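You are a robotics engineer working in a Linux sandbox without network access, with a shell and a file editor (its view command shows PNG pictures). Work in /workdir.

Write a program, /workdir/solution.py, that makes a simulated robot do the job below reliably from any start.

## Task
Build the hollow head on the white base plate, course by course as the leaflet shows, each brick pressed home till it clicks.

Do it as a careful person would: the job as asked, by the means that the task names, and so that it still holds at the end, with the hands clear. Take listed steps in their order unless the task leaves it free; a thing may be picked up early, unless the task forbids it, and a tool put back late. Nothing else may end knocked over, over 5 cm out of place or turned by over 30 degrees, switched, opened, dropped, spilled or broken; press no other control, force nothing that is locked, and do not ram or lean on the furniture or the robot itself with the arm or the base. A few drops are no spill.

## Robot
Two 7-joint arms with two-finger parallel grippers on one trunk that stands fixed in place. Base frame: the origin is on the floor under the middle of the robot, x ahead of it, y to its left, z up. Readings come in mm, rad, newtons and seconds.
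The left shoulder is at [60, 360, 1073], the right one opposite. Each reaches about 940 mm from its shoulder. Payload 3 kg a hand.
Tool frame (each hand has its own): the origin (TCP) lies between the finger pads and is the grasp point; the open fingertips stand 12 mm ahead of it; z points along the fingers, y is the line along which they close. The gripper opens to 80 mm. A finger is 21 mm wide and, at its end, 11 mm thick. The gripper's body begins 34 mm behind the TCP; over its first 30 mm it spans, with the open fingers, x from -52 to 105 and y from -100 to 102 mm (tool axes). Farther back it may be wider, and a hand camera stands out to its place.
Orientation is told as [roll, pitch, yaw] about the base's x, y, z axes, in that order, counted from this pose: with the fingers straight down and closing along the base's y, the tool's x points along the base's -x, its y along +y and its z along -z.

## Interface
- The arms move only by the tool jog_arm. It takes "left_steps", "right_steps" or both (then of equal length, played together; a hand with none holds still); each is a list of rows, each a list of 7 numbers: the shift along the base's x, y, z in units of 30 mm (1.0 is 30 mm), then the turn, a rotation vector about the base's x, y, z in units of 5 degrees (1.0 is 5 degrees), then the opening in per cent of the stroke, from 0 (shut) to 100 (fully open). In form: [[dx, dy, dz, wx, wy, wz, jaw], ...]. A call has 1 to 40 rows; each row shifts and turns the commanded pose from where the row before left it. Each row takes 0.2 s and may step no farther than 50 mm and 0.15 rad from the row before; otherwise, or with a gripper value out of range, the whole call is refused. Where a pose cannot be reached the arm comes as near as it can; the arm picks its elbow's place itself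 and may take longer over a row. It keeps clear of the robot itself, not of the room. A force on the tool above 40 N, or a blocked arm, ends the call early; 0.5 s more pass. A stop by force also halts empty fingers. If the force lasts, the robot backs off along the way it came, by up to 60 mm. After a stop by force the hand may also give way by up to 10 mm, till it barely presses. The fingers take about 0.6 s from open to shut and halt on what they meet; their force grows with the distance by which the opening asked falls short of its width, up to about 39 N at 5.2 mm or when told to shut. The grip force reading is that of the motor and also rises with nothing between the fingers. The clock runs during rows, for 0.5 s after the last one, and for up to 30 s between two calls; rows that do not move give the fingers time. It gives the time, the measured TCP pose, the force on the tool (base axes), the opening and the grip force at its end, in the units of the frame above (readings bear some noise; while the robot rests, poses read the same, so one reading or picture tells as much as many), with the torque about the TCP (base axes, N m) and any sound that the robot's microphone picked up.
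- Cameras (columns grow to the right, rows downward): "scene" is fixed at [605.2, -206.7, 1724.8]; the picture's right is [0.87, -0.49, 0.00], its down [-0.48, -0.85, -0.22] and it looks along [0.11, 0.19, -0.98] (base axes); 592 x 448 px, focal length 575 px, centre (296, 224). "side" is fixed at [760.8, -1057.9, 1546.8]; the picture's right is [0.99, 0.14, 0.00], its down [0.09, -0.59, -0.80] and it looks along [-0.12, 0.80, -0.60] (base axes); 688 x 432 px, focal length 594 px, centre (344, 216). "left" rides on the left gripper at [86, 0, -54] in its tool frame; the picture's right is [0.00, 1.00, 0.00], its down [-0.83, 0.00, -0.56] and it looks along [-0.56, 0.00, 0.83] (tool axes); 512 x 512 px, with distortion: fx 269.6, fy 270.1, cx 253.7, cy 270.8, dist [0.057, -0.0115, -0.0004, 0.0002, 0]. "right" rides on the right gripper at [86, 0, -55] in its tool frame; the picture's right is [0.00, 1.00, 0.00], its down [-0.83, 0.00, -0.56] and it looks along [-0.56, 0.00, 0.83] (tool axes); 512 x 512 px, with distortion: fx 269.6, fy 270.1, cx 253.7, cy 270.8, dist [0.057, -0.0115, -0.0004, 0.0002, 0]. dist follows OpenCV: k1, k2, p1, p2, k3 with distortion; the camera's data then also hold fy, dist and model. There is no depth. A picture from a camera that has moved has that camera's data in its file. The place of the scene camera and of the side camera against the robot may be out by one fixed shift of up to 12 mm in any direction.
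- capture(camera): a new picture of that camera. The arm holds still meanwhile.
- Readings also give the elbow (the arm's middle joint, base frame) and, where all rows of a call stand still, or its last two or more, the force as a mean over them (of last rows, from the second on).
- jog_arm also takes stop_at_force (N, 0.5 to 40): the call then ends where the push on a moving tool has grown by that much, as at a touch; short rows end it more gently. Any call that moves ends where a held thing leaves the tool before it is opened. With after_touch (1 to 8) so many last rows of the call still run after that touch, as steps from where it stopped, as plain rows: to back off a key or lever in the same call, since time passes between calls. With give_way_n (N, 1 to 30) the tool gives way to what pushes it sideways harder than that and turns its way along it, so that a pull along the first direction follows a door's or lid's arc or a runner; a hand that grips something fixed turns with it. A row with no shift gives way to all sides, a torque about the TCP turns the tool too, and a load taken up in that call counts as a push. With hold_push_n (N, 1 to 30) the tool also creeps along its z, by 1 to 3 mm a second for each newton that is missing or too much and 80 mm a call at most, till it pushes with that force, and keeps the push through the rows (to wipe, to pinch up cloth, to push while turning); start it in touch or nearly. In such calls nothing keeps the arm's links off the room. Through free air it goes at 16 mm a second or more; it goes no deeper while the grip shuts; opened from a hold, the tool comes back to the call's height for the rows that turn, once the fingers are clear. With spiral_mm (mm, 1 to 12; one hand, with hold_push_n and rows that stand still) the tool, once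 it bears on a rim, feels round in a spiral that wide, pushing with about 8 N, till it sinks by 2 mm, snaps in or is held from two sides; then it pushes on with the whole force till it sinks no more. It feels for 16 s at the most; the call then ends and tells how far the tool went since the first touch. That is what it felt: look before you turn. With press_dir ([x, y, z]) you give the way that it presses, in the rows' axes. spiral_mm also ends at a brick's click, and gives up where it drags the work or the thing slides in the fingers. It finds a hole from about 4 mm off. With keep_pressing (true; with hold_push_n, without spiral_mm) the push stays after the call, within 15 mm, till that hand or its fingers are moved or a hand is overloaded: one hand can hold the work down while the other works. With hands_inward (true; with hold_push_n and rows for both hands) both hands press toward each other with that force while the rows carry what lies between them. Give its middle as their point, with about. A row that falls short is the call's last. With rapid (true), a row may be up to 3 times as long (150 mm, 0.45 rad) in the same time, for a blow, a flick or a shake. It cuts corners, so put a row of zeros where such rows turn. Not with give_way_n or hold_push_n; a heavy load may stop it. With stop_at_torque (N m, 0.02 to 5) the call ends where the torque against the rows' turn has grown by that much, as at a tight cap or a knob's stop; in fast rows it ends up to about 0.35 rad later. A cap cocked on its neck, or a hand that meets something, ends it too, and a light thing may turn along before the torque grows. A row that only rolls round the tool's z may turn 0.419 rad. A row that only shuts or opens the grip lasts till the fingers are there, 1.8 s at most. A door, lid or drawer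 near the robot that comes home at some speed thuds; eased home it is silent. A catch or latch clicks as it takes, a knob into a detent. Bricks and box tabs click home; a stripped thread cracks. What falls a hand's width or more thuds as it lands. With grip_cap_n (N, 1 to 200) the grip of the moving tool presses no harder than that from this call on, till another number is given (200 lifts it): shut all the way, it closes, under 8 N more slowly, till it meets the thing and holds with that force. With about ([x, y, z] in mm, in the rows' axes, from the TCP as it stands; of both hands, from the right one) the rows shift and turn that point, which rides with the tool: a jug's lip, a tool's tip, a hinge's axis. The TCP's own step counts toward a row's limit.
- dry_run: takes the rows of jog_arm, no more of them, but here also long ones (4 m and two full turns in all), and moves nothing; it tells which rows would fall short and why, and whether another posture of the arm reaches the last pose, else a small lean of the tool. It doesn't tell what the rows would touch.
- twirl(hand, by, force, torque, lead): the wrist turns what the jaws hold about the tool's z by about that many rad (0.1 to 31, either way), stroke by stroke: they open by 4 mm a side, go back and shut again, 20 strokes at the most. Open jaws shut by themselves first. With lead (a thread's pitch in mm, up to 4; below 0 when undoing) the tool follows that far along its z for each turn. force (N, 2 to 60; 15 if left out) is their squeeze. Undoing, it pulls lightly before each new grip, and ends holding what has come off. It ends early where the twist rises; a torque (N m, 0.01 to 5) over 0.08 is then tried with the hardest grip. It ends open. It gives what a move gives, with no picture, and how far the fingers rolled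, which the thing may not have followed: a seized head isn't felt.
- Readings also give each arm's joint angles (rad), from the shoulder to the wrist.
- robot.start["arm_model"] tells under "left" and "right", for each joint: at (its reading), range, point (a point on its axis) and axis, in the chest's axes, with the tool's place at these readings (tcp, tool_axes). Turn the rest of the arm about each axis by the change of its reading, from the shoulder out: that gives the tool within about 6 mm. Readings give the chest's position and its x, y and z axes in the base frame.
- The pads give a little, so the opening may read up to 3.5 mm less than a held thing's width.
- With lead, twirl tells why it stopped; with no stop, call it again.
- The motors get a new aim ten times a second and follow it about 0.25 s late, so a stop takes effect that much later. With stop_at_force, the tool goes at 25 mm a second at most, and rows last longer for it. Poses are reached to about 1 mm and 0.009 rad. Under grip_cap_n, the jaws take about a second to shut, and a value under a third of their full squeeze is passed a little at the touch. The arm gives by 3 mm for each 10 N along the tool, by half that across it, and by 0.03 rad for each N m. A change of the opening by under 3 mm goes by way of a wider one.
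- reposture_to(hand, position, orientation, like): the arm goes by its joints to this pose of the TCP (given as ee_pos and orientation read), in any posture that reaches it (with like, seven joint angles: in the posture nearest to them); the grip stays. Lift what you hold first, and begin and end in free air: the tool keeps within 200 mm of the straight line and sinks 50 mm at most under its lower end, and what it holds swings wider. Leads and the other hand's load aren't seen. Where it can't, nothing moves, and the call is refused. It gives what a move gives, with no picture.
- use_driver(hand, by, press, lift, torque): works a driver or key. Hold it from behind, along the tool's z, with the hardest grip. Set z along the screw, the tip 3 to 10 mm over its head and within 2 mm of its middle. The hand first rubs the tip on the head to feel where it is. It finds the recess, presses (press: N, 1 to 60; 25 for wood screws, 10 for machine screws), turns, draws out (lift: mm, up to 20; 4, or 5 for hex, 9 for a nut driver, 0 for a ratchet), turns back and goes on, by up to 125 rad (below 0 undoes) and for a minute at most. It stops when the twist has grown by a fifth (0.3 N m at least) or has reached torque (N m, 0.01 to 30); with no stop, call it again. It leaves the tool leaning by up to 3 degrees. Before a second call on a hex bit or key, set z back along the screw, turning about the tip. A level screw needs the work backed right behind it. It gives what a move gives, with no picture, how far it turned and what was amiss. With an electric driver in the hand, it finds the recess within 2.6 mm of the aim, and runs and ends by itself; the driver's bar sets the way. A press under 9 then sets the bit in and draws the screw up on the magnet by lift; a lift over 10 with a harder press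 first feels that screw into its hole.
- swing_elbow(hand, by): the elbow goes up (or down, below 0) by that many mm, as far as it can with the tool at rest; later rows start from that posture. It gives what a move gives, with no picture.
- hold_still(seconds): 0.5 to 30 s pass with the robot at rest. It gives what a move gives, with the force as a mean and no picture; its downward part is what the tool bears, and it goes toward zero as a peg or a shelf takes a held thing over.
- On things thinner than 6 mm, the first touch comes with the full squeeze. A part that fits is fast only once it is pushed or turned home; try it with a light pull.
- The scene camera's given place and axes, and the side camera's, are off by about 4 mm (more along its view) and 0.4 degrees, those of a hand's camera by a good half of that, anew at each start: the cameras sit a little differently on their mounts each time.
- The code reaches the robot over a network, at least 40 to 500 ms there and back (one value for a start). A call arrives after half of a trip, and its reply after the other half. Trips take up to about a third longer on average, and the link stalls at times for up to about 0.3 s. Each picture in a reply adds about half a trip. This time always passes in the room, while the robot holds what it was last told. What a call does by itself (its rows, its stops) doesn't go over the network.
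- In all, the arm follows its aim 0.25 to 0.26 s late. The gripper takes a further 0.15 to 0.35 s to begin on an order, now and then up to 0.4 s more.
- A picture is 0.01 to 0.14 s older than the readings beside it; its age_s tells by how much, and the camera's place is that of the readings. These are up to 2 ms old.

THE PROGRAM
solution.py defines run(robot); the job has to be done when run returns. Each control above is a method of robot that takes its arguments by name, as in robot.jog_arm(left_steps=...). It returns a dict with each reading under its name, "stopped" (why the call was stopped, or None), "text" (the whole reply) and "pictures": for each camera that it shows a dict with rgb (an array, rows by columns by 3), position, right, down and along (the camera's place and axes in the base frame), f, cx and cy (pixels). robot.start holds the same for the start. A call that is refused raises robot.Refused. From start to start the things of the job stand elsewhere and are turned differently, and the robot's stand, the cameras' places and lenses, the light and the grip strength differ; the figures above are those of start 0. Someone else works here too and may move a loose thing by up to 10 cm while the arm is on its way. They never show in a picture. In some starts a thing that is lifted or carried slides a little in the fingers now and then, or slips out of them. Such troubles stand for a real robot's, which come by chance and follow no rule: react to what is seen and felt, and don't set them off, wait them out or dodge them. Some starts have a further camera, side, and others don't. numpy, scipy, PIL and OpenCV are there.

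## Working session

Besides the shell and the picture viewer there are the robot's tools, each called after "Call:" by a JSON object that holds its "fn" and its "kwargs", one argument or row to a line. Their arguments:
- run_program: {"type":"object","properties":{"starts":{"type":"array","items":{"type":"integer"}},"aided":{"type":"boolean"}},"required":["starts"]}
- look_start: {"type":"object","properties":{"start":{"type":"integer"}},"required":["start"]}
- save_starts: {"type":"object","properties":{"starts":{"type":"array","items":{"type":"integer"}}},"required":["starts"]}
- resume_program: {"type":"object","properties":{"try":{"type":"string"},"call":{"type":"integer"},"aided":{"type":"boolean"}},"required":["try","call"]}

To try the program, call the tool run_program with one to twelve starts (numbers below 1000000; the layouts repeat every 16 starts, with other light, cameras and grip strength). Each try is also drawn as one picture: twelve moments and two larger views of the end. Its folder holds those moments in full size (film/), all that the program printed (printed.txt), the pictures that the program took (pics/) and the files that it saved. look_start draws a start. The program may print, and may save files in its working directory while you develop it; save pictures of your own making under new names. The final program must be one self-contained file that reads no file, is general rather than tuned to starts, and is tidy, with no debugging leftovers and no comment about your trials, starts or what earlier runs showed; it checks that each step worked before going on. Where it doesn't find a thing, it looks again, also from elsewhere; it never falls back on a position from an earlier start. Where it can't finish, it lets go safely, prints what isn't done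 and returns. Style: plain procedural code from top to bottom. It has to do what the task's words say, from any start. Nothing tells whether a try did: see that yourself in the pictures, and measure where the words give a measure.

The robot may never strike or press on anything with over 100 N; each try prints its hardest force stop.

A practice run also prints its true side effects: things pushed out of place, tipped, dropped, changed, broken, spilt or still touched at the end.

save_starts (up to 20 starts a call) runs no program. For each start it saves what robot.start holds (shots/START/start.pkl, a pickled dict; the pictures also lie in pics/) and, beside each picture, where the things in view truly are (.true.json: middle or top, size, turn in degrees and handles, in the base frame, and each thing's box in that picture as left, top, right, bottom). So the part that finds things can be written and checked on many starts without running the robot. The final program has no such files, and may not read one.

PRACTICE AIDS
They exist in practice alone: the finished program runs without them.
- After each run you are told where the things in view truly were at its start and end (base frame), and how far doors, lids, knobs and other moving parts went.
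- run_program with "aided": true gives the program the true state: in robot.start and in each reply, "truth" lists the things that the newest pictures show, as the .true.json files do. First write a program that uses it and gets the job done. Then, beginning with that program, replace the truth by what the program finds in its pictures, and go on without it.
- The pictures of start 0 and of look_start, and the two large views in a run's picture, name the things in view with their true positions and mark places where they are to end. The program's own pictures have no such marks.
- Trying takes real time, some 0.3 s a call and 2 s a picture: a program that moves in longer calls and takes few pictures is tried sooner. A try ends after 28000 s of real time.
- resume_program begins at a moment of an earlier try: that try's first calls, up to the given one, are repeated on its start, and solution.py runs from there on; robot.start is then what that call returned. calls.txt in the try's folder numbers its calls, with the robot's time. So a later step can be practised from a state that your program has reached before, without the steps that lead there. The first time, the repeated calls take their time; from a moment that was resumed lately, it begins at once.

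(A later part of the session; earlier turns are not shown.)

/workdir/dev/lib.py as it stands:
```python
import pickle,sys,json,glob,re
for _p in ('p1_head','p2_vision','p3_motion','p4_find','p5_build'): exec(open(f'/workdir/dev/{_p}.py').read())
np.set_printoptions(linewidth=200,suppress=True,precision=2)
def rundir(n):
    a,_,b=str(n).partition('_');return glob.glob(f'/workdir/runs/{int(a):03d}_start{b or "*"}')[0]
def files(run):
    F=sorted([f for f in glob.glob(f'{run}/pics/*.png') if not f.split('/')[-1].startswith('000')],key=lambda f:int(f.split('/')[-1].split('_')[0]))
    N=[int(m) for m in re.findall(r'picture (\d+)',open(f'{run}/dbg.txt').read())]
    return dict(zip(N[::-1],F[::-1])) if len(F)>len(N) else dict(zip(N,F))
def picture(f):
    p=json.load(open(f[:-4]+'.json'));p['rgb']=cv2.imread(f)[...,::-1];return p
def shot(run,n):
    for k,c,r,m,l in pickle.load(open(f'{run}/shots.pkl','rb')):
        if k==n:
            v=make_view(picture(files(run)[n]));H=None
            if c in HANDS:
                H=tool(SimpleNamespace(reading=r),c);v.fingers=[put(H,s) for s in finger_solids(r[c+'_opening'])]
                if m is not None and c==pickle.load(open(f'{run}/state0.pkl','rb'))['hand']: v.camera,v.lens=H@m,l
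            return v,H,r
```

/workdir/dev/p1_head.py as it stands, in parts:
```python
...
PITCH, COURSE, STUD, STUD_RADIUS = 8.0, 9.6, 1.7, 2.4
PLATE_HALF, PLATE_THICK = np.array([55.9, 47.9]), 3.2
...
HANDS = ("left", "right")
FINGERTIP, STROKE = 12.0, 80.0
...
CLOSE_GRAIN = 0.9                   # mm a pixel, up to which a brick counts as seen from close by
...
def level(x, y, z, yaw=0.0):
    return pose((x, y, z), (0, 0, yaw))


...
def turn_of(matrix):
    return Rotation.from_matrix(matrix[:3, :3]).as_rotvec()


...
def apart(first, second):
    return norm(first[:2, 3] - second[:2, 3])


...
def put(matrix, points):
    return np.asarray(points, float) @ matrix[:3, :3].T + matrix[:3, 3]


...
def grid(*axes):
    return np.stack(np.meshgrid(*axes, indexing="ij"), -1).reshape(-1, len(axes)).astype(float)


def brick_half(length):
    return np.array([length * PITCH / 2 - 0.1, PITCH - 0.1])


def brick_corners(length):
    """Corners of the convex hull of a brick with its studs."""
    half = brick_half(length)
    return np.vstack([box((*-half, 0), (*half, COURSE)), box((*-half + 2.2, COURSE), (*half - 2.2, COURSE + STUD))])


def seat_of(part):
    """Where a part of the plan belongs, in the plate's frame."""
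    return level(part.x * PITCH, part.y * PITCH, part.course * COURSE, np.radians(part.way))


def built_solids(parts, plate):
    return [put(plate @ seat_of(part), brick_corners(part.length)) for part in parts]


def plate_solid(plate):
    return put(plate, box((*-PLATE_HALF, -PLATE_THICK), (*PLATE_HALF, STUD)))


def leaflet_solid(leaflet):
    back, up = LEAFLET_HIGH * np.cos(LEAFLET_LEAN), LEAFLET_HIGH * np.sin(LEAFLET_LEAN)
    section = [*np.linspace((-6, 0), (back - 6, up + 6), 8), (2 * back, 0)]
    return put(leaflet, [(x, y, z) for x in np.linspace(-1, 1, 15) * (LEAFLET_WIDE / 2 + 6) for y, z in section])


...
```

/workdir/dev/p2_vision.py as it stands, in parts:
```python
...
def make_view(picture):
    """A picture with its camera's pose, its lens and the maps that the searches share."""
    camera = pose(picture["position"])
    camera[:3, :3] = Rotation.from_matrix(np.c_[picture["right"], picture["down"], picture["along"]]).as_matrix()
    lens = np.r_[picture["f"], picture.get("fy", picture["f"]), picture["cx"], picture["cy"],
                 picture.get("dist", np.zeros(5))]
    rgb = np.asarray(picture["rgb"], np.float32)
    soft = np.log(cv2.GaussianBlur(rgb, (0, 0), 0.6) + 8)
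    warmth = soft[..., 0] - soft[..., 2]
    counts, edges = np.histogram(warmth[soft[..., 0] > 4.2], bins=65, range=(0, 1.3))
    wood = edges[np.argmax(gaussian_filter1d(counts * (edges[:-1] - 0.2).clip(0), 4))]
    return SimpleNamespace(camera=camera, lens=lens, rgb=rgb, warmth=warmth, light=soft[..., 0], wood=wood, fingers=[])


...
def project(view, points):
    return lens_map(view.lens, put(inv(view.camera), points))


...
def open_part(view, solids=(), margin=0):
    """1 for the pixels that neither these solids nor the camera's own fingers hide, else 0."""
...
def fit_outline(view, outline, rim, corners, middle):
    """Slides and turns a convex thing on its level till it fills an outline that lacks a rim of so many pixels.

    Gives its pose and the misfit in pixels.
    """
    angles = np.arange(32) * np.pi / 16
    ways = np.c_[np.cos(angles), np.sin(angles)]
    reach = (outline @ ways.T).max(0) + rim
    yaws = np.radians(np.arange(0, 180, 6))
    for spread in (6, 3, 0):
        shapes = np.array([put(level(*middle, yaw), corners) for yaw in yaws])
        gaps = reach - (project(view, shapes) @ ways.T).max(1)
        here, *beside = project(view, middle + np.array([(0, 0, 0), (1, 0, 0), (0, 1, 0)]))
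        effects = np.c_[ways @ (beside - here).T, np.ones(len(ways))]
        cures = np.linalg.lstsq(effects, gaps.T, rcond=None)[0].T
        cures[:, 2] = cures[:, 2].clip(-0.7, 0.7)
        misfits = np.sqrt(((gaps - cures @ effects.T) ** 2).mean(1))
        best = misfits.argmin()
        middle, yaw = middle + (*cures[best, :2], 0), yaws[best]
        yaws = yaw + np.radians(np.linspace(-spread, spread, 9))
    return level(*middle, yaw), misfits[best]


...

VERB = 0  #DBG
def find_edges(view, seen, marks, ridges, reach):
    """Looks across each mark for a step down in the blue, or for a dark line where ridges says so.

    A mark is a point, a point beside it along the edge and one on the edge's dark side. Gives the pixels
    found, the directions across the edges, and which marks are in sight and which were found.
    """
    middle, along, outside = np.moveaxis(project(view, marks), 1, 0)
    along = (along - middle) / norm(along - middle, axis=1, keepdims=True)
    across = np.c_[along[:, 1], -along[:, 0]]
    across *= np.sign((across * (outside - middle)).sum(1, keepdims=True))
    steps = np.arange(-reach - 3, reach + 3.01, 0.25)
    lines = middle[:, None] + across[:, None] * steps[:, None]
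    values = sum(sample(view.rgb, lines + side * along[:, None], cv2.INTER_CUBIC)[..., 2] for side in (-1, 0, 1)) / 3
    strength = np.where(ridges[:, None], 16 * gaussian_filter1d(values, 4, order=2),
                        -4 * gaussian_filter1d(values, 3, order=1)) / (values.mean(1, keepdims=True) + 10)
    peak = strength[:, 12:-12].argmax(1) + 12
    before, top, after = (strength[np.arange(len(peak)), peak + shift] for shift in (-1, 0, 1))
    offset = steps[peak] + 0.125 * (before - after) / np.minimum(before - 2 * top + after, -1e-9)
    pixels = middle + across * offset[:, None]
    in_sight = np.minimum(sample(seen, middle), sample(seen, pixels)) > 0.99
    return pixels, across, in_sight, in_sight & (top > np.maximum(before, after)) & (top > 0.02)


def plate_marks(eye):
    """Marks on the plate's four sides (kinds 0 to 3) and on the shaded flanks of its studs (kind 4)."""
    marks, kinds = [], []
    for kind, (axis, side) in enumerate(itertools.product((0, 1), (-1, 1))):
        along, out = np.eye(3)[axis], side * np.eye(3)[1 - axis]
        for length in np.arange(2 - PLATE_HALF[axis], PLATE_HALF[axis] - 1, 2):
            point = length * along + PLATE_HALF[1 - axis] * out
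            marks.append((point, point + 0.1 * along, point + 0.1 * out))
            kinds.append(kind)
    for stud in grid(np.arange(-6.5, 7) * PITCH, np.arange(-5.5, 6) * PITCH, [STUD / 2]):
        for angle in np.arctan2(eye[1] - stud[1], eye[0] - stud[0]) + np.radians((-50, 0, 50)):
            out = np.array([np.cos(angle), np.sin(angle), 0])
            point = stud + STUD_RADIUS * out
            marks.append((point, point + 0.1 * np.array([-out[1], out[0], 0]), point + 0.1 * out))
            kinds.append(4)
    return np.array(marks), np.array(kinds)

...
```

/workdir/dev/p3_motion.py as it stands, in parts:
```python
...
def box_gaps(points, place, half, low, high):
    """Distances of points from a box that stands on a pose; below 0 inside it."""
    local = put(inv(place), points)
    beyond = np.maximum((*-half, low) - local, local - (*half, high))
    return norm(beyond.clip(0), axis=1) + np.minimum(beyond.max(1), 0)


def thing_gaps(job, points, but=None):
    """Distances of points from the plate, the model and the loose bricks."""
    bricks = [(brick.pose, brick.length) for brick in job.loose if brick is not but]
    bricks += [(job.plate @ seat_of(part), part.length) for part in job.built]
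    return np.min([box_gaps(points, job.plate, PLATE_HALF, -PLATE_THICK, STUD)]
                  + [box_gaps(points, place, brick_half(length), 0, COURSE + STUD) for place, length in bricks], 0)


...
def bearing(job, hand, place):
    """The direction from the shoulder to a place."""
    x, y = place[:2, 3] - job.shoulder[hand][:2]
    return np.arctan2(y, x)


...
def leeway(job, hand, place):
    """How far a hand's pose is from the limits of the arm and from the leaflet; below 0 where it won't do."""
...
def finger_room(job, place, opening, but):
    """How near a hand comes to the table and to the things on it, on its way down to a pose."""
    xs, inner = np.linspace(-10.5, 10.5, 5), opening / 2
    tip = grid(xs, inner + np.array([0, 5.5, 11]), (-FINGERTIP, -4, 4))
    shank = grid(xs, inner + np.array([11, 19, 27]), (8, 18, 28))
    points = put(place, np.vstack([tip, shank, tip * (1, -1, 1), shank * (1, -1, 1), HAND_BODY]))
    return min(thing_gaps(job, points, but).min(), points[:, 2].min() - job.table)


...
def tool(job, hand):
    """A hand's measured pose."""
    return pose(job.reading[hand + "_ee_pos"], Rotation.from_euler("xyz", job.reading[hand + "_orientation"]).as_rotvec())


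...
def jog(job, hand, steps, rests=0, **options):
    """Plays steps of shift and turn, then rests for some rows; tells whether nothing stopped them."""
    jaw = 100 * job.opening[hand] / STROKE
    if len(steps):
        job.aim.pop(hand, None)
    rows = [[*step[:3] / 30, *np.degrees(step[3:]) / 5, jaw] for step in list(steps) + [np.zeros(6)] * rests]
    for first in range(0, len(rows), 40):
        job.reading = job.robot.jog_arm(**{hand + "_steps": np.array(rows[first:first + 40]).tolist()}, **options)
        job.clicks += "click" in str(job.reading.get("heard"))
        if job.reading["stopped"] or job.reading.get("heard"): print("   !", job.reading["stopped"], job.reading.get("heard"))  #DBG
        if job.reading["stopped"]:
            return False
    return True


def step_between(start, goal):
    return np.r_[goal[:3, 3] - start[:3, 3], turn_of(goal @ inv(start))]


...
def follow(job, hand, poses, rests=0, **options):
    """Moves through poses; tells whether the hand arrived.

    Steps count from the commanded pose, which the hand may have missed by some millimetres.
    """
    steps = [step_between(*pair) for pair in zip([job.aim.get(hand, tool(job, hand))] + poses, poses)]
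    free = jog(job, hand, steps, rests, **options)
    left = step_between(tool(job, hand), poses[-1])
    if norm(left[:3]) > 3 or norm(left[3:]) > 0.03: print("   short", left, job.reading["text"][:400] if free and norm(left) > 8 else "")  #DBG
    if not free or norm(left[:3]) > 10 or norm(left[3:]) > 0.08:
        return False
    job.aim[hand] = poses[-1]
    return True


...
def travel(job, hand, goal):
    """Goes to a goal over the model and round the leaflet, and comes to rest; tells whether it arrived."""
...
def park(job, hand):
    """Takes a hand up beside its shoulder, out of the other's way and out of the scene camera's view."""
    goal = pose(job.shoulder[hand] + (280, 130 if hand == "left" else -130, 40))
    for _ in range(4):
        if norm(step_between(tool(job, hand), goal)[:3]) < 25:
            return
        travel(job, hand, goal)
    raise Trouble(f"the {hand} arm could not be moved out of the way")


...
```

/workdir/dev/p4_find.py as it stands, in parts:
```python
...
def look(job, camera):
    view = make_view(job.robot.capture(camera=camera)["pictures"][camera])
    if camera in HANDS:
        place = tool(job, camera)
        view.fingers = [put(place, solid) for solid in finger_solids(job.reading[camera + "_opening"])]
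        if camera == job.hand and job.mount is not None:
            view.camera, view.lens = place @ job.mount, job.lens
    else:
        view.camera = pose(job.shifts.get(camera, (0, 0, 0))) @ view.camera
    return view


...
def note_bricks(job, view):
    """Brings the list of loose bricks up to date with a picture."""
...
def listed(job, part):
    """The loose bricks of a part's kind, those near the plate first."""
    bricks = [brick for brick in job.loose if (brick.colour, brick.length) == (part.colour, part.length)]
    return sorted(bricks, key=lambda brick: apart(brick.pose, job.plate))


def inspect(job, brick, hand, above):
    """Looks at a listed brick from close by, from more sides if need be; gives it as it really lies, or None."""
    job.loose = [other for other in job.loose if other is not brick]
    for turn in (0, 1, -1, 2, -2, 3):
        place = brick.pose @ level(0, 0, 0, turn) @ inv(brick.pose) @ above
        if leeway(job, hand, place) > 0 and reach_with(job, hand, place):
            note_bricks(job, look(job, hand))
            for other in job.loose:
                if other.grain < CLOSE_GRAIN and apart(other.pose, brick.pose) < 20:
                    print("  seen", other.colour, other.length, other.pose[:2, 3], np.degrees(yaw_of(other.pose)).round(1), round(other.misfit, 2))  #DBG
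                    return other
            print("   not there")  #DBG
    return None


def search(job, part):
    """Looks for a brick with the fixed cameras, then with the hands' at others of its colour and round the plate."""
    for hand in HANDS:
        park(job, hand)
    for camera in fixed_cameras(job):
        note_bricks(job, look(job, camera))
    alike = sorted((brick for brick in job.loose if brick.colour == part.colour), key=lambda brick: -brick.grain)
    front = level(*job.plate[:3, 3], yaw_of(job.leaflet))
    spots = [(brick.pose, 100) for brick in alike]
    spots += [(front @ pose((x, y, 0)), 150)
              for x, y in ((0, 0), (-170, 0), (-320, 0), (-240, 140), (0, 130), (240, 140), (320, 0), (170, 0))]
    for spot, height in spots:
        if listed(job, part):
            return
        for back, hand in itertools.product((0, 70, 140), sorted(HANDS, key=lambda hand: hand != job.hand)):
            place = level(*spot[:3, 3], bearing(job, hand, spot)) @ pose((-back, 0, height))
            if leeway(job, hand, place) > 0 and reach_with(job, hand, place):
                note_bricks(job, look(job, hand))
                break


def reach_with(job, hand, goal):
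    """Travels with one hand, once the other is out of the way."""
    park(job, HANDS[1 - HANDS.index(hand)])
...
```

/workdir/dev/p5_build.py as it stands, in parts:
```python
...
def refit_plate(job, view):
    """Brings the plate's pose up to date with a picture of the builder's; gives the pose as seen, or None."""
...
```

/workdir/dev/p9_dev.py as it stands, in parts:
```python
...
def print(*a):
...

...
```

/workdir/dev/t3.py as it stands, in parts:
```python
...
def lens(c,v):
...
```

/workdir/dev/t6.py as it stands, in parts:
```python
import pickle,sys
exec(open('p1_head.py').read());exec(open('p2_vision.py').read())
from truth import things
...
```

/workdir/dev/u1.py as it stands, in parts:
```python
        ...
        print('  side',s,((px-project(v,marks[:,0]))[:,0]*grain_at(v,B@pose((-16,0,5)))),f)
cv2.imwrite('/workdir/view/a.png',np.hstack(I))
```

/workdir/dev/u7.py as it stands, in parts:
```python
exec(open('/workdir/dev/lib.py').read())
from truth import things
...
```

View /workdir/view/b.png

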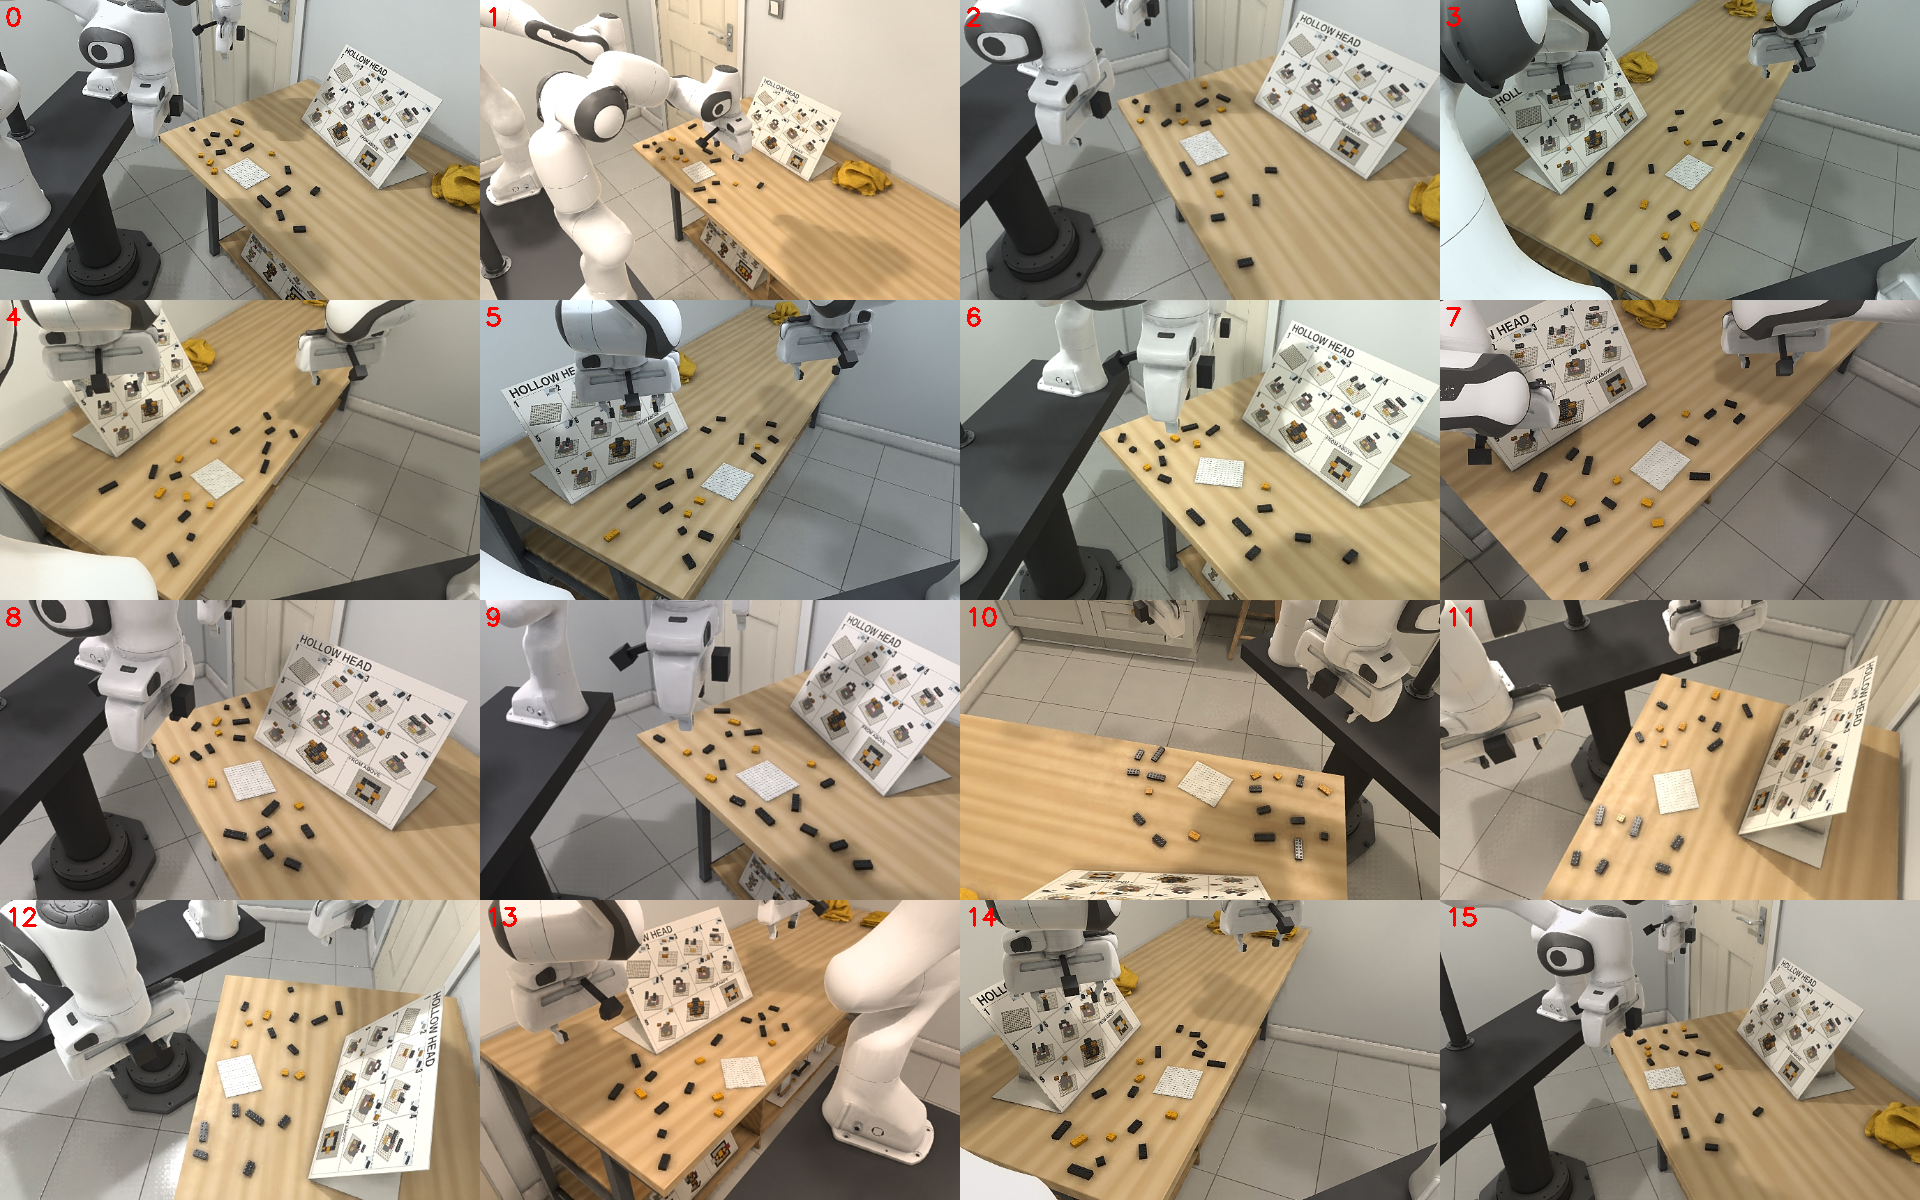

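```bash
cd /workdir/dev; cat > w1.py <<'E'
exec(open('/workdir/dev/lib.py').read())
I=[]
for run in sorted(glob.glob(f'/workdir/runs/{int(sys.argv[1]):03d}_*')):
    L=open(run+'/dbg.txt').read().split('\n');F=files(run)
    for i,l in enumerate(L):
        if l.startswith('== part'): part=int(l.split()[2])
        if 'picture' in l: n=int(l.split()[1])
        if 'gripped' in l: g=l
        if ' end ' in l and (l.split()[-1]=='None' or abs(float(l.split()[-1])-.25)>float(sys.argv[2])):
            pecks=sum('off' in x for x in itertools.takewhile(lambda x:not x.startswith('== part'),L[i:]))
            print(run[-12:],part,n,l.split()[-1][:5],g,pecks)
            im=cv2.resize(cv2.imread(F[n])[260:420,175:335],(400,400),interpolation=cv2.INTER_CUBIC)
            im=(255*(im/255.)**.6).astype('u1')
            cv2.putText(im,f"{run.split('start')[1]}:{n} {l.split()[-1][:5]}",(5,25),0,.8,(0,0,255),2);I.append(im)
c=min(len(I),4);I+=[I[0]*0]*(-len(I)%c)
cv2.imwrite('/workdir/view/a.png',np.vstack([np.hstack(I[k:k+c]) for k in range(0,len(I),c)]))
E
python3 w1.py 21 0.9
```

```text
s/021_start0 15 480 1.259   gripped right 34.0 14.3 38.9 [  0.05   0.2  -15.33] 6
s/021_start1 4 142 -1.78   gripped right 34.0 14.5 33.4 [  5.58   0.46 -15.08] 54
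/021_start10 7 240 1.179   gripped right 34.0 14.8 23.9 [ -7.05   0.39 -15.28] 5
s/021_start7 15 499 1.659   gripped left 34.0 14.5 42.6 [ -0.42   0.18 -15.48] 2
s/021_start8 3 103 1.539   gripped right 34.0 14.6 31.3 [  1.16  -0.4  -15.47] 2
s/021_start8 4 182 -2.18   gripped right 34.0 14.9 31.4 [ -5.2    0.45 -15.88] 5
s/021_start8 4 184 -2.26   gripped right 34.0 14.9 31.4 [ -5.2    0.45 -15.88] 5
s/021_start9 14 439 -0.74   gripped left 34.0 14.3 43.9 [  0.26   0.61 -15.39] 3
```

View /workdir/view/a.png

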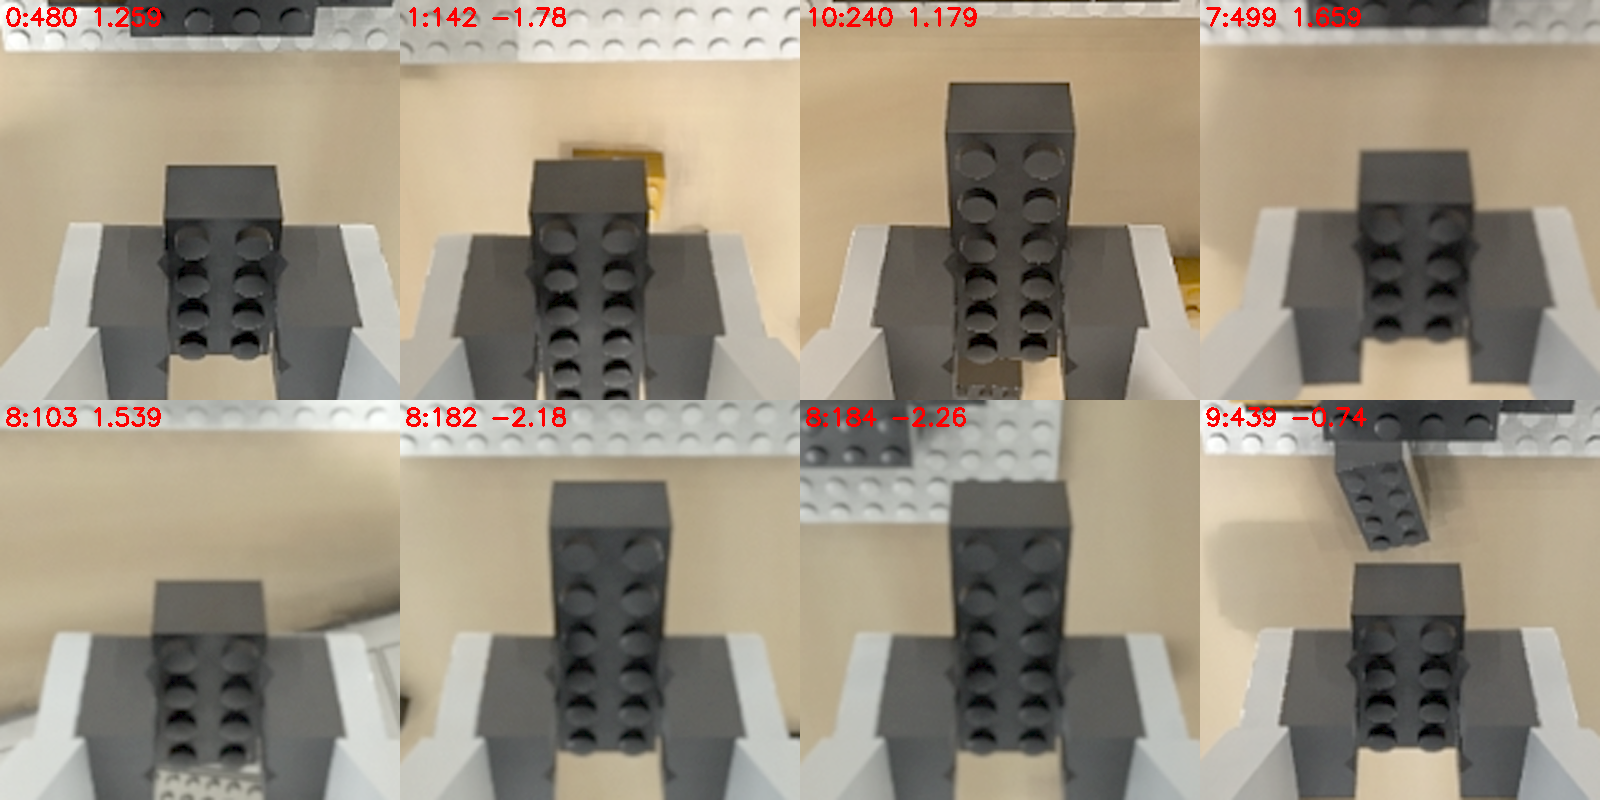

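```bash
cd /workdir/dev; cat > w2.py <<'E'
exec(open('/workdir/dev/lib.py').read())
I=[]
for a in sys.argv[1:]:
  for run in sorted(glob.glob(f'/workdir/runs/{int(a):03d}_*')):
    L=open(run+'/dbg.txt').read();F=files(run);n=int(re.search(r'picture (\d+) scene',L).group(1))
    im=cv2.resize(cv2.imread(F[n]),(400,300));m=re.search(r'loose (\d+)',L)
    cv2.putText(im,f"{run.split('start')[1]}: {m and m.group(1)}",(5,25),0,.8,(0,0,255),2);I.append(im)
c=4;I+=[I[0]*0]*(-len(I)%c)
cv2.imwrite('/workdir/view/a.png',np.vstack([np.hstack(I[k:k+c]) for k in range(0,len(I),c)]))
E
python3 w2.py 20 21
```

```text
(no output)
```

View /workdir/view/a.png

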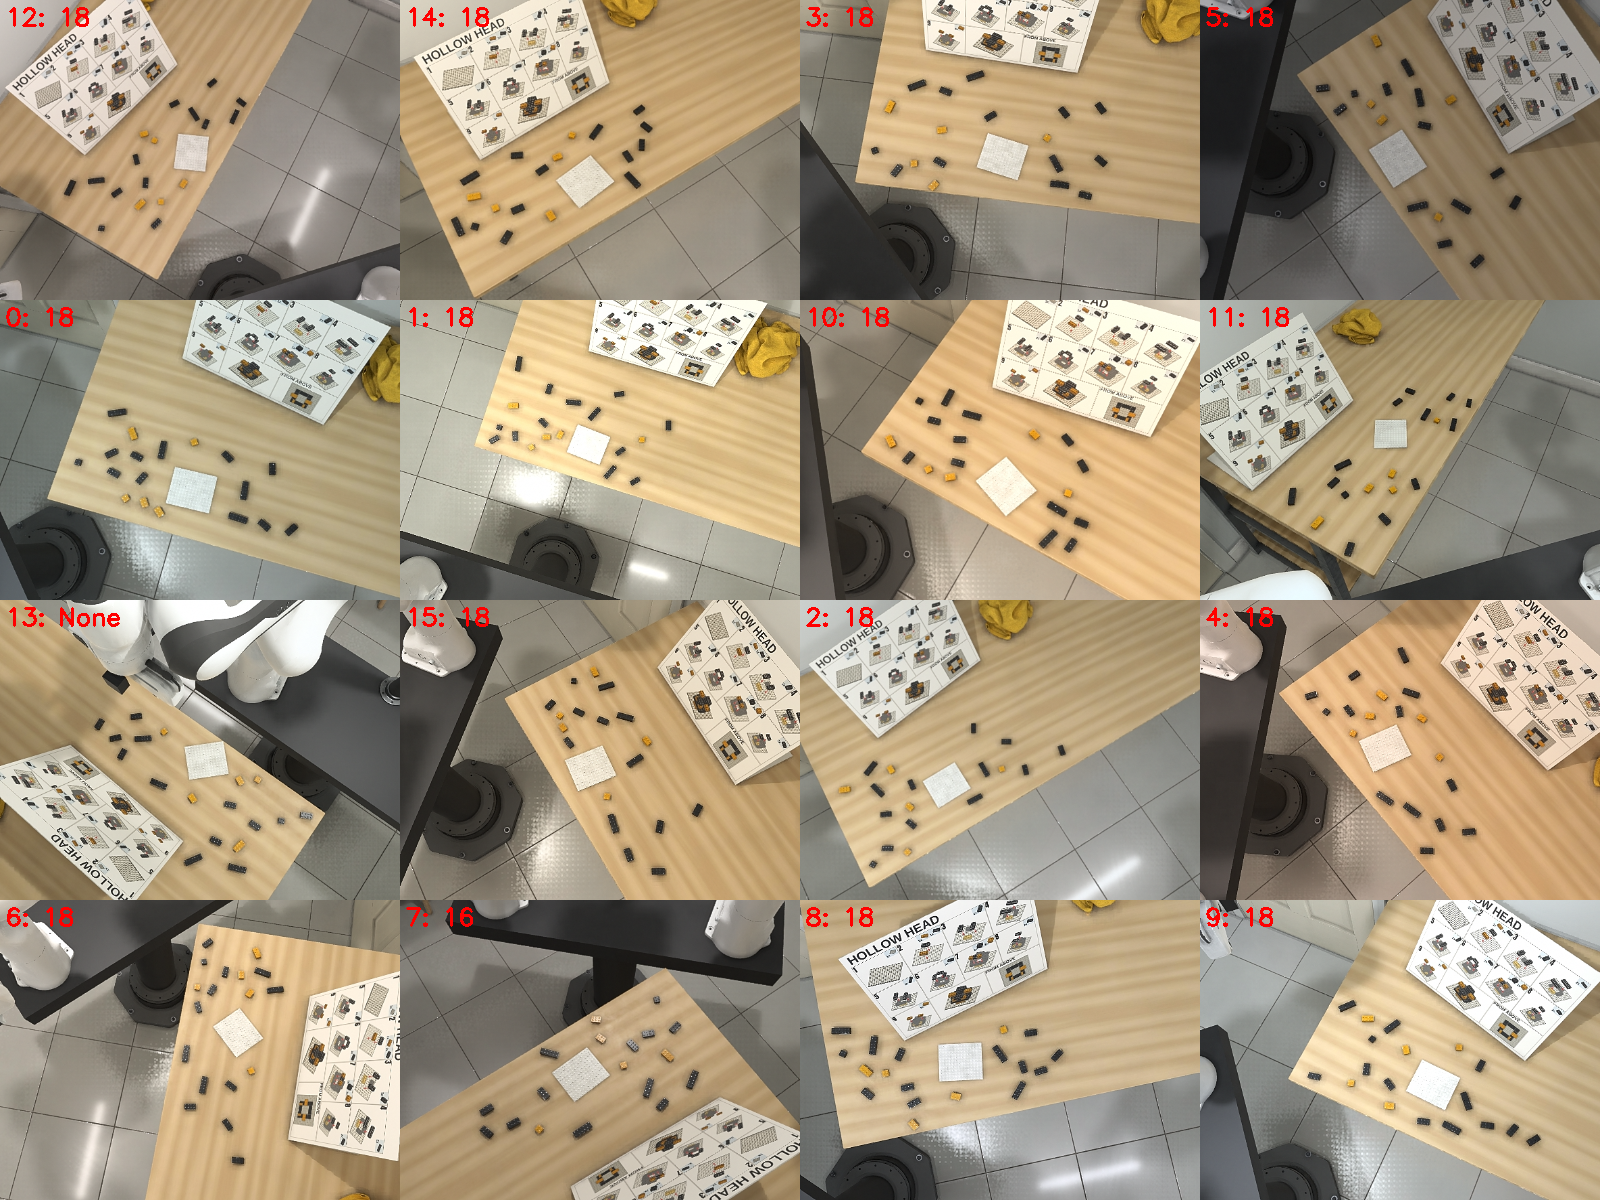

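```bash
cd /workdir/dev; cat > w3.py <<'E'
exec(open('/workdir/dev/lib.py').read())
for run in sorted(glob.glob(f'/workdir/runs/{int(sys.argv[1]):03d}_*')):
    S=pickle.load(open(run+'/shots.pkl','rb'))
    out=[]
    for h in HANDS:
        sh=np.array([60,360 if h=='left' else -360,1073.]);A=[]
        for k,c,r,m,l in S:
            w=np.array(r[h+'_ee_pos'])-sh;e=np.array(r[h+'_elbow'])-sh
            n=np.cross(w,[0,0,1]);n/=norm(n);A.append((e@n,e[2],r[h+'_joint angles'][2]))
        A=np.array(A);out.append(f"{h} side {A[:,0].min():.0f}..{A[:,0].max():.0f} z {A[:,1].min():.0f} j3 {A[:,2].min():.2f}..{A[:,2].max():.2f}")
    print(run[-8:],out)
    if run.endswith('t11'):
        for k,c,r,m,l in S:
            if c=='scene' or k in (479,511): print(k,c,r['left_ee_pos'],r['left_elbow'],r['left_joint angles'],r['right_elbow'])
        print(picture(files(run)[481])['position'])
E
python3 w3.py 21
```

```text
1_start0 ['left side -99..-89 z 263 j3 -0.32..-0.30', 'right side -35..177 z 37 j3 -0.22..0.96']
1_start1 ['left side -100..8 z 112 j3 -0.33..-0.03', 'right side -103..271 z 11 j3 -0.23..2.38']
_start10 ['left side -17..-9 z 275 j3 -0.05..-0.04', 'right side -32..138 z 71 j3 -0.22..0.74']
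_start11 ['left side -292..269 z -4 j3 -0.39..2.39', 'right side -27..81 z 104 j3 -0.28..0.08']
3 scene [339.3, 490.4, 1112.2] [-125.5, 372.8, 1342.6] [-0.063, -0.848, -0.305, 2.663, -0.236, 1.309, -0.206] [-117.5, -350.7, 1348.5]
403 scene [336.6, 489.3, 1110.5] [-126.3, 568.5, 1238.8] [-2.503, 1.22, 2.382, 2.616, -0.703, 1.616, 0.288] [-123.8, -361.0, 1341.4]
479 left [273.6, 212.5, 815.2] [97.9, 315.7, 1396.7] [0.206, -0.087, 0.433, 3.012, 0.162, 0.421, -3.168] [-123.9, -363.2, 1344.1]
481 scene [341.6, 492.0, 1111.3] [-15.8, 168.4, 1326.1] [-1.011, -0.895, 0.463, 2.649, 0.361, 1.347, -0.791] [-123.9, -363.2, 1344.1]
502 scene [338.6, 491.3, 1113.8] [-19.9, 172.7, 1329.6] [-0.986, -0.897, 0.44, 2.651, 0.342, 1.354, -0.775] [-122.5, -361.2, 1341.1]
511 left [274.2, 211.2, 818.0] [82.0, 301.1, 1391.5] [-0.087, -0.124, 0.773, 3.009, 0.305, 0.438, -3.227] [-121.9, -356.3, 1342.0]
513 scene [337.3, 492.0, 1116.5] [37.5, 116.4, 1293.4] [-1.285, -1.038, 0.632, 2.625, 0.536, 1.475, -0.984] [-121.9, -356.3, 1342.0]
[-65.8, 175.2, 1525.9]
_start13 ['left side -142..-137 z 251 j3 -0.46..-0.46', 'right side -23..-22 z 277 j3 0.07..0.07']
_start15 ['left side -93..53 z 5 j3 -0.30..0.66', 'right side -2..99 z 93 j3 -0.33..-0.02']
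1_start2 ['left side -159..83 z 30 j3 -0.50..0.49', 'right side -174..222 z 8 j3 -2.62..0.31']
1_start4 ['left side -217..185 z 63 j3 -0.93..1.68', 'right side 3..90 z 136 j3 -0.29..0.02']
1_start6 ['left side -96..-89 z 266 j3 -0.31..-0.30', 'right side -37..136 z 49 j3 -0.29..0.81']
1_start7 ['left side -109..49 z 36 j3 -0.37..0.79', 'right side -6..69 z 166 j3 -0.24..0.01']
1_start8 ['left side -106..-102 z 263 j3 -0.35..-0.34', 'right side -81..147 z 69 j3 -0.50..0.62']
1_start9 ['left side -272..134 z 62 j3 -0.38..2.41', 'right side -24..146 z 42 j3 -0.47..-0.07']
```

```bash
cd /workdir/dev; mkdir -p old/r21; cp p*.py old/r21/; cat mk.py; python3 - <<'E'
def sub(f,a,b,n=1):
    s=open(f).read(); assert s.count(a)>=1,(f,a); assert n!=1 or s.count(a)==1,(f,a,s.count(a)); open(f,'w').write(s.replace(a,b))
# ---- head
sub('p1_head.py','''def seat_of(part):''','''def brick_points(length):
    """Points some millimetres apart all through a brick."""
    x, y = brick_half(length)
    return grid(np.linspace(-x, x, 2 * length + 1), np.linspace(-y, y, 4), np.linspace(0, COURSE + STUD, 3))


def seat_of(part):''')
# ---- vision
sub('p2_vision.py','''    return SimpleNamespace(camera=camera, lens=lens, rgb=rgb, warmth=warmth, light=soft[..., 0], wood=wood, fingers=[])''',
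'''    return SimpleNamespace(camera=camera, lens=lens, doubt=5.0, fingers=[],
                           rgb=rgb, warmth=warmth, light=soft[..., 0], wood=wood)''')
sub('p2_vision.py','''    Gives its pose and the misfit in pixels.
    """''','''    Its size may be out as far as the camera's distance is in doubt. Gives its pose and the misfit in pixels.
    """''')
sub('p2_vision.py','''    for spread in (6, 3, 0):
        shapes = np.array([put(level(*middle, yaw), corners) for yaw in yaws])
''','''    scales = 1 + np.unique([-view.doubt, 0, view.doubt]) / norm(middle - view.camera[:3, 3])
    for spread in (6, 3, 0):
        shapes = np.array([put(level(*middle, yaw), corners * scale) for yaw in yaws for scale in scales])
''')
sub('p2_vision.py','''middle + (*cures[best, :2], 0), yaws[best]''','''middle + (*cures[best, :2], 0), yaws[best // len(scales)]''')
sub('p2_vision.py','''VERB = 0  #DBG
''','''VERB = 0  #DBG
def stray_signs(view, colour, plate, alike, unlike):
    """+1 for pixels of a brick's colour that no known thing explains, -1 for bare wood and bare plate, else 0."""
    wood = abs(view.warmth - view.wood) < 0.15
    lighter, warmer = view.light - np.median(view.light[wood]), view.warmth - view.wood
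    own = (warmer > 0.27) & (lighter > -1.1) if colour == "yellow" else (lighter < -0.85) & (warmer < 0.25)
    labels = cv2.connectedComponents((own * open_part(view, alike, 2)).astype(np.uint8))[1]
    rim = labels.copy()
    rim[4:-4, 4:-4] = 0
    bare = (wood | (open_part(view, [plate]) == 0)) & ~own
    return (~np.isin(labels, rim) - bare * open_part(view, alike + unlike, 1)).astype(np.float32)


def sum_within(image, pixels):
    """The sum of an image over the convex hull of some pixels."""
    hull = cv2.convexHull(pixels.round().clip(0, min(image.shape) - 1).astype(np.int32))
    x, y, wide, high = cv2.boundingRect(hull)
    return (cv2.fillConvexPoly(np.zeros((high, wide), np.float32), hull - (x, y), 1) * image[y:y + high, x:x + wide]).sum()


def fit_stray(views, signs, stray, gaps_of):
    """Pose of a brick that may lie anyhow, or None: it touches something and its outlines best cover the signs."""
    random = np.random.default_rng(0)
    corners, points = (shape(stray.length) - (0, 0, COURSE / 2) for shape in (brick_corners, brick_points))
    trials = random.uniform(-1, 1, (4000, 6)) * (stray.doubt, stray.doubt, 24, np.pi, 1.5, np.pi)
    trials[:, :3] += stray.pose[:3, 3] + (0, 0, 28)
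    trials[::2, 3:5] *= 0.1
    for spread in np.geomspace(6, 0.3, 16):
        turns, middles = Rotation.from_euler("xyz", trials[:, 3:]).as_matrix().transpose(0, 2, 1), trials[:, None, :3]
        covers = np.mean([[sum_within(sign, pixels) for pixels in project(view, corners @ turns + middles)]
                          * (norm(trials[:, :3] - view.camera[:3, 3], axis=1) / view.lens[0]) ** 2
                          for view, sign in zip(views, signs)], 0)
        gaps = gaps_of((points @ turns + middles).reshape(-1, 3)).reshape(len(trials), -1).min(1)
        order = np.argsort(min(8 / spread, 20) * abs(gaps) - covers - 8 * turns[:, 2, 2])[:50]
        best, cover = trials[order], covers[order[0]]
        moves = random.normal(0, spread, (12, 50, 6)) * (1, 1, 1, 0.08, 0.05, 0.05)
        trials = np.vstack([best, *(best + moves)])
    print("  stray fit", best[0, :3], np.degrees(best[0, 3:]), "cover", cover, "gap", gaps[order[0]])  #DBG
    place = pose(best[0, :3], Rotation.from_euler("xyz", best[0, 3:]).as_rotvec()) @ pose((0, 0, -COURSE / 2))
    return place if cover > 25 else None


''')
# ---- motion
sub('p3_motion.py','''    """Distances of points from the plate, the model and the loose bricks."""''','''    """Distances of points from the plate, the model and the loose bricks."""''')
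sub('p3_motion.py','''    jaw = 100 * job.opening[hand] / STROKE
    if len(steps):
        job.aim.pop(hand, None)
''','''    jaw = 100 * job.opening[hand] / STROKE
    for step in steps:
        job.aim[hand] = pose(job.aim[hand][:3, 3] + step[:3], turn_of(pose(turn=step[3:]) @ job.aim[hand]))
''')
sub('p3_motion.py','''        if job.reading["stopped"]:
            return False
    return True
''','''        if job.reading["stopped"] or "out of reach" in job.reading["text"]:
            if not job.reading["stopped"]: print("   ! reach", re.findall("out of reach.*", job.reading["text"])[0][:200])  #DBG
            job.aim[hand] = tool(job, hand)
            return not job.reading["stopped"]
    return True
''')
sub('p3_motion.py','''zip([job.aim.get(hand, tool(job, hand))] + poses, poses)''','''zip([job.aim[hand]] + poses, poses)''')
sub('p3_motion.py','''    if norm(left[:3]) > 3 or norm(left[3:]) > 0.03: print("   short", left, job.reading["text"][:400] if free and norm(left) > 8 else "")  #DBG
    if not free or norm(left[:3]) > 10 or norm(left[3:]) > 0.08:
        return False
    job.aim[hand] = poses[-1]
    return True
''','''    if free: LEFT.append(left)  #DBG
    if free and (norm(left[:3]) > 4 or norm(left[3:]) > 0.03): print("   short", left)  #DBG
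    if norm(left[:3]) > 10 or norm(left[3:]) > 0.08:
        job.aim[hand] = tool(job, hand)
        return False
    return free
''')
sub('p3_motion.py','''    """Takes a hand up beside its shoulder, out of the other's way and out of the scene camera's view."""
    goal = pose(job.shoulder[hand] + (280, 130 if hand == "left" else -130, 40))
    for _ in range(4):
        if norm(step_between(tool(job, hand), goal)[:3]) < 25:
            return
        travel(job, hand, goal)
''','''    """Takes an arm up beside its shoulder, out of the other's way and out of the scene camera's view."""
    for swing in np.array([0.45, 0.8, 1.2]) * (1 if hand == "left" else -1):
        goal = pose(job.shoulder[hand] + (310 * np.cos(swing), 310 * np.sin(swing), 40))
        if job.plate is None or apart(goal, job.plate) > 330:
            break
    for _ in range(4):
        if norm(step_between(tool(job, hand), goal)[:3]) < 25:
            return
        if travel(job, hand, goal) and job.reading[hand + "_elbow"][2] < job.shoulder[hand][2] + 262:
            print("   elbow", job.reading[hand + "_elbow"], job.reading[hand + "_joint angles"])  #DBG
            job.reading = job.robot.swing_elbow(hand=hand, by=150)
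            print("   elbow", job.reading[hand + "_elbow"], job.reading[hand + "_joint angles"], step_between(tool(job, hand), job.aim[hand]), job.reading["text"][-200:])  #DBG
''')
# ---- find
sub('p4_find.py','''            view.camera, view.lens = place @ job.mount, job.lens
''','''            view.camera, view.lens, view.doubt = place @ job.mount, job.lens, 0.0
''')
sub('p4_find.py','''    for turn in (0, 1, -1, 2, -2, 3):
        place = brick.pose @ level''','''    for turn in (0, 1, -1):
        place = brick.pose @ level''')
sub('p4_find.py','''def search(job, part):''','''def note_stray(job, kind, place, doubt):
    """Notes that a brick of some kind may lie anyhow, within so far from a place."""
    job.loose = [brick for brick in job.loose if brick is not kind]
    job.strays.append(SimpleNamespace(colour=kind.colour, length=kind.length, grain=CLOSE_GRAIN, doubt=doubt,
                                      pose=level(*place[:2, 3], job.table)))


def look_round(job, spot):
    """Pictures of a spot from several sides, by the builder as far as it can."""
    views = []
    for hand, aheads in itertools.product(by_preference(job), ((-40, 30), (30, 90), (90, -40))):
        job.opening[hand] = STROKE
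        for count, turn in enumerate(np.linspace(-2.7, 2.7, 7)):
            place = level(*spot[:3, 3], bearing(job, hand, spot) + turn) @ pose((aheads[count % 2], 0, 95))
            eye = place @ pose((-86, 0, 0))
            if (len(views) < (7 if hand == job.hand else 4) and all(apart(eye, view.camera) > 50 for view in views)
                    and leeway(job, hand, place) > 0 and reach_with(job, hand, place)):
                views.append(look(job, hand))
                if hand == job.hand and apart(spot, job.plate) < 140:
                    refit_plate(job, views[-1])
                note_bricks(job, views[-1])
    return views


def locate(job, stray):
    """The pose of a stray brick, or None."""
    known = list(job.loose)
    views = look_round(job, stray.pose)
    job.loose = [brick for brick in job.loose if apart(brick.pose, stray.pose) > stray.doubt
                 or any(apart(brick.pose, old.pose) < 12 for old in known)]
    solids = list(zip(job.built, built_solids(job.built, job.plate)))
    solids += [(brick, put(brick.pose, brick_corners(brick.length))) for brick in job.loose]
    alike = [solid for brick, solid in solids if brick.colour == stray.colour] + [leaflet_solid(job.leaflet)]
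    unlike = [solid for brick, solid in solids if brick.colour != stray.colour]
    signs = [stray_signs(view, stray.colour, plate_solid(job.plate), alike, unlike) for view in views]
    STRAY(job, stray, views)  #DBG
    return views and fit_stray(views, signs, stray, lambda points: np.minimum(thing_gaps(job, points), points[:, 2] - job.table)) if views else None


def search(job, part):''')
sub('p4_find.py','''return views and fit_stray(views, signs, stray, lambda points: np.minimum(thing_gaps(job, points), points[:, 2] - job.table)) if views else None''',
'''return fit_stray(views, signs, stray, lambda points: thing_gaps(job, points)) if views else None''')
sub('p4_find.py','''sorted(HANDS, key=lambda hand: hand != job.hand)):''','''by_preference(job)):''')
sub('p4_find.py','''                note_bricks(job, look(job, hand))
                break

''','''                note_bricks(job, look(job, hand))
                break
    if not listed(job, part):
        note_stray(job, part, job.plate, 110)


def by_preference(job):
    return sorted(HANDS, key=lambda hand: hand != job.hand)

''')
sub('p3_motion.py','''    """Distances of points from the plate, the model and the loose bricks."""''','''    """Distances of points from the table, the plate, the model and the loose bricks."""''')
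sub('p3_motion.py','''np.min([box_gaps(points, job.plate, PLATE_HALF, -PLATE_THICK, STUD)]''','''np.min([points[:, 2] - job.table, box_gaps(points, job.plate, PLATE_HALF, -PLATE_THICK, STUD)]''')
sub('p3_motion.py','''    return min(thing_gaps(job, points, but).min(), points[:, 2].min() - job.table)''','''    return thing_gaps(job, points, but).min()''')
E
grep -n "thing_gaps" p*.py
```

```text
import sys,re
# mk.py final | dev [limit] [state.pkl]
src=''.join(open(f'/workdir/dev/{p}.py').read() for p in('p1_head','p2_vision','p3_motion','p4_find','p5_build'))
if sys.argv[1]=='final':
    src=''.join(l for l in src.splitlines(True) if '#DBG' not in l)
else:
    src+=open('/workdir/dev/p9_dev.py').read()
    src+=f"\n\nLIMIT = {sys.argv[2] if len(sys.argv)>2 else 99}\nRESUME = {open(sys.argv[3],'rb').read().hex() if len(sys.argv)>3 else ''!r}\n"
compile(src,'solution.py','exec')
open('/workdir/solution.py','w').write(src);print(len(src.splitlines()),'lines')
p3_motion.py:10:def thing_gaps(job, points, but=None):
p3_motion.py:61:    return thing_gaps(job, points, but).min()
p4_find.py:205:    return fit_stray(views, signs, stray, lambda points: thing_gaps(job, points)) if views else None
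p5_build.py:76:    room = thing_gaps(job, spots)
```

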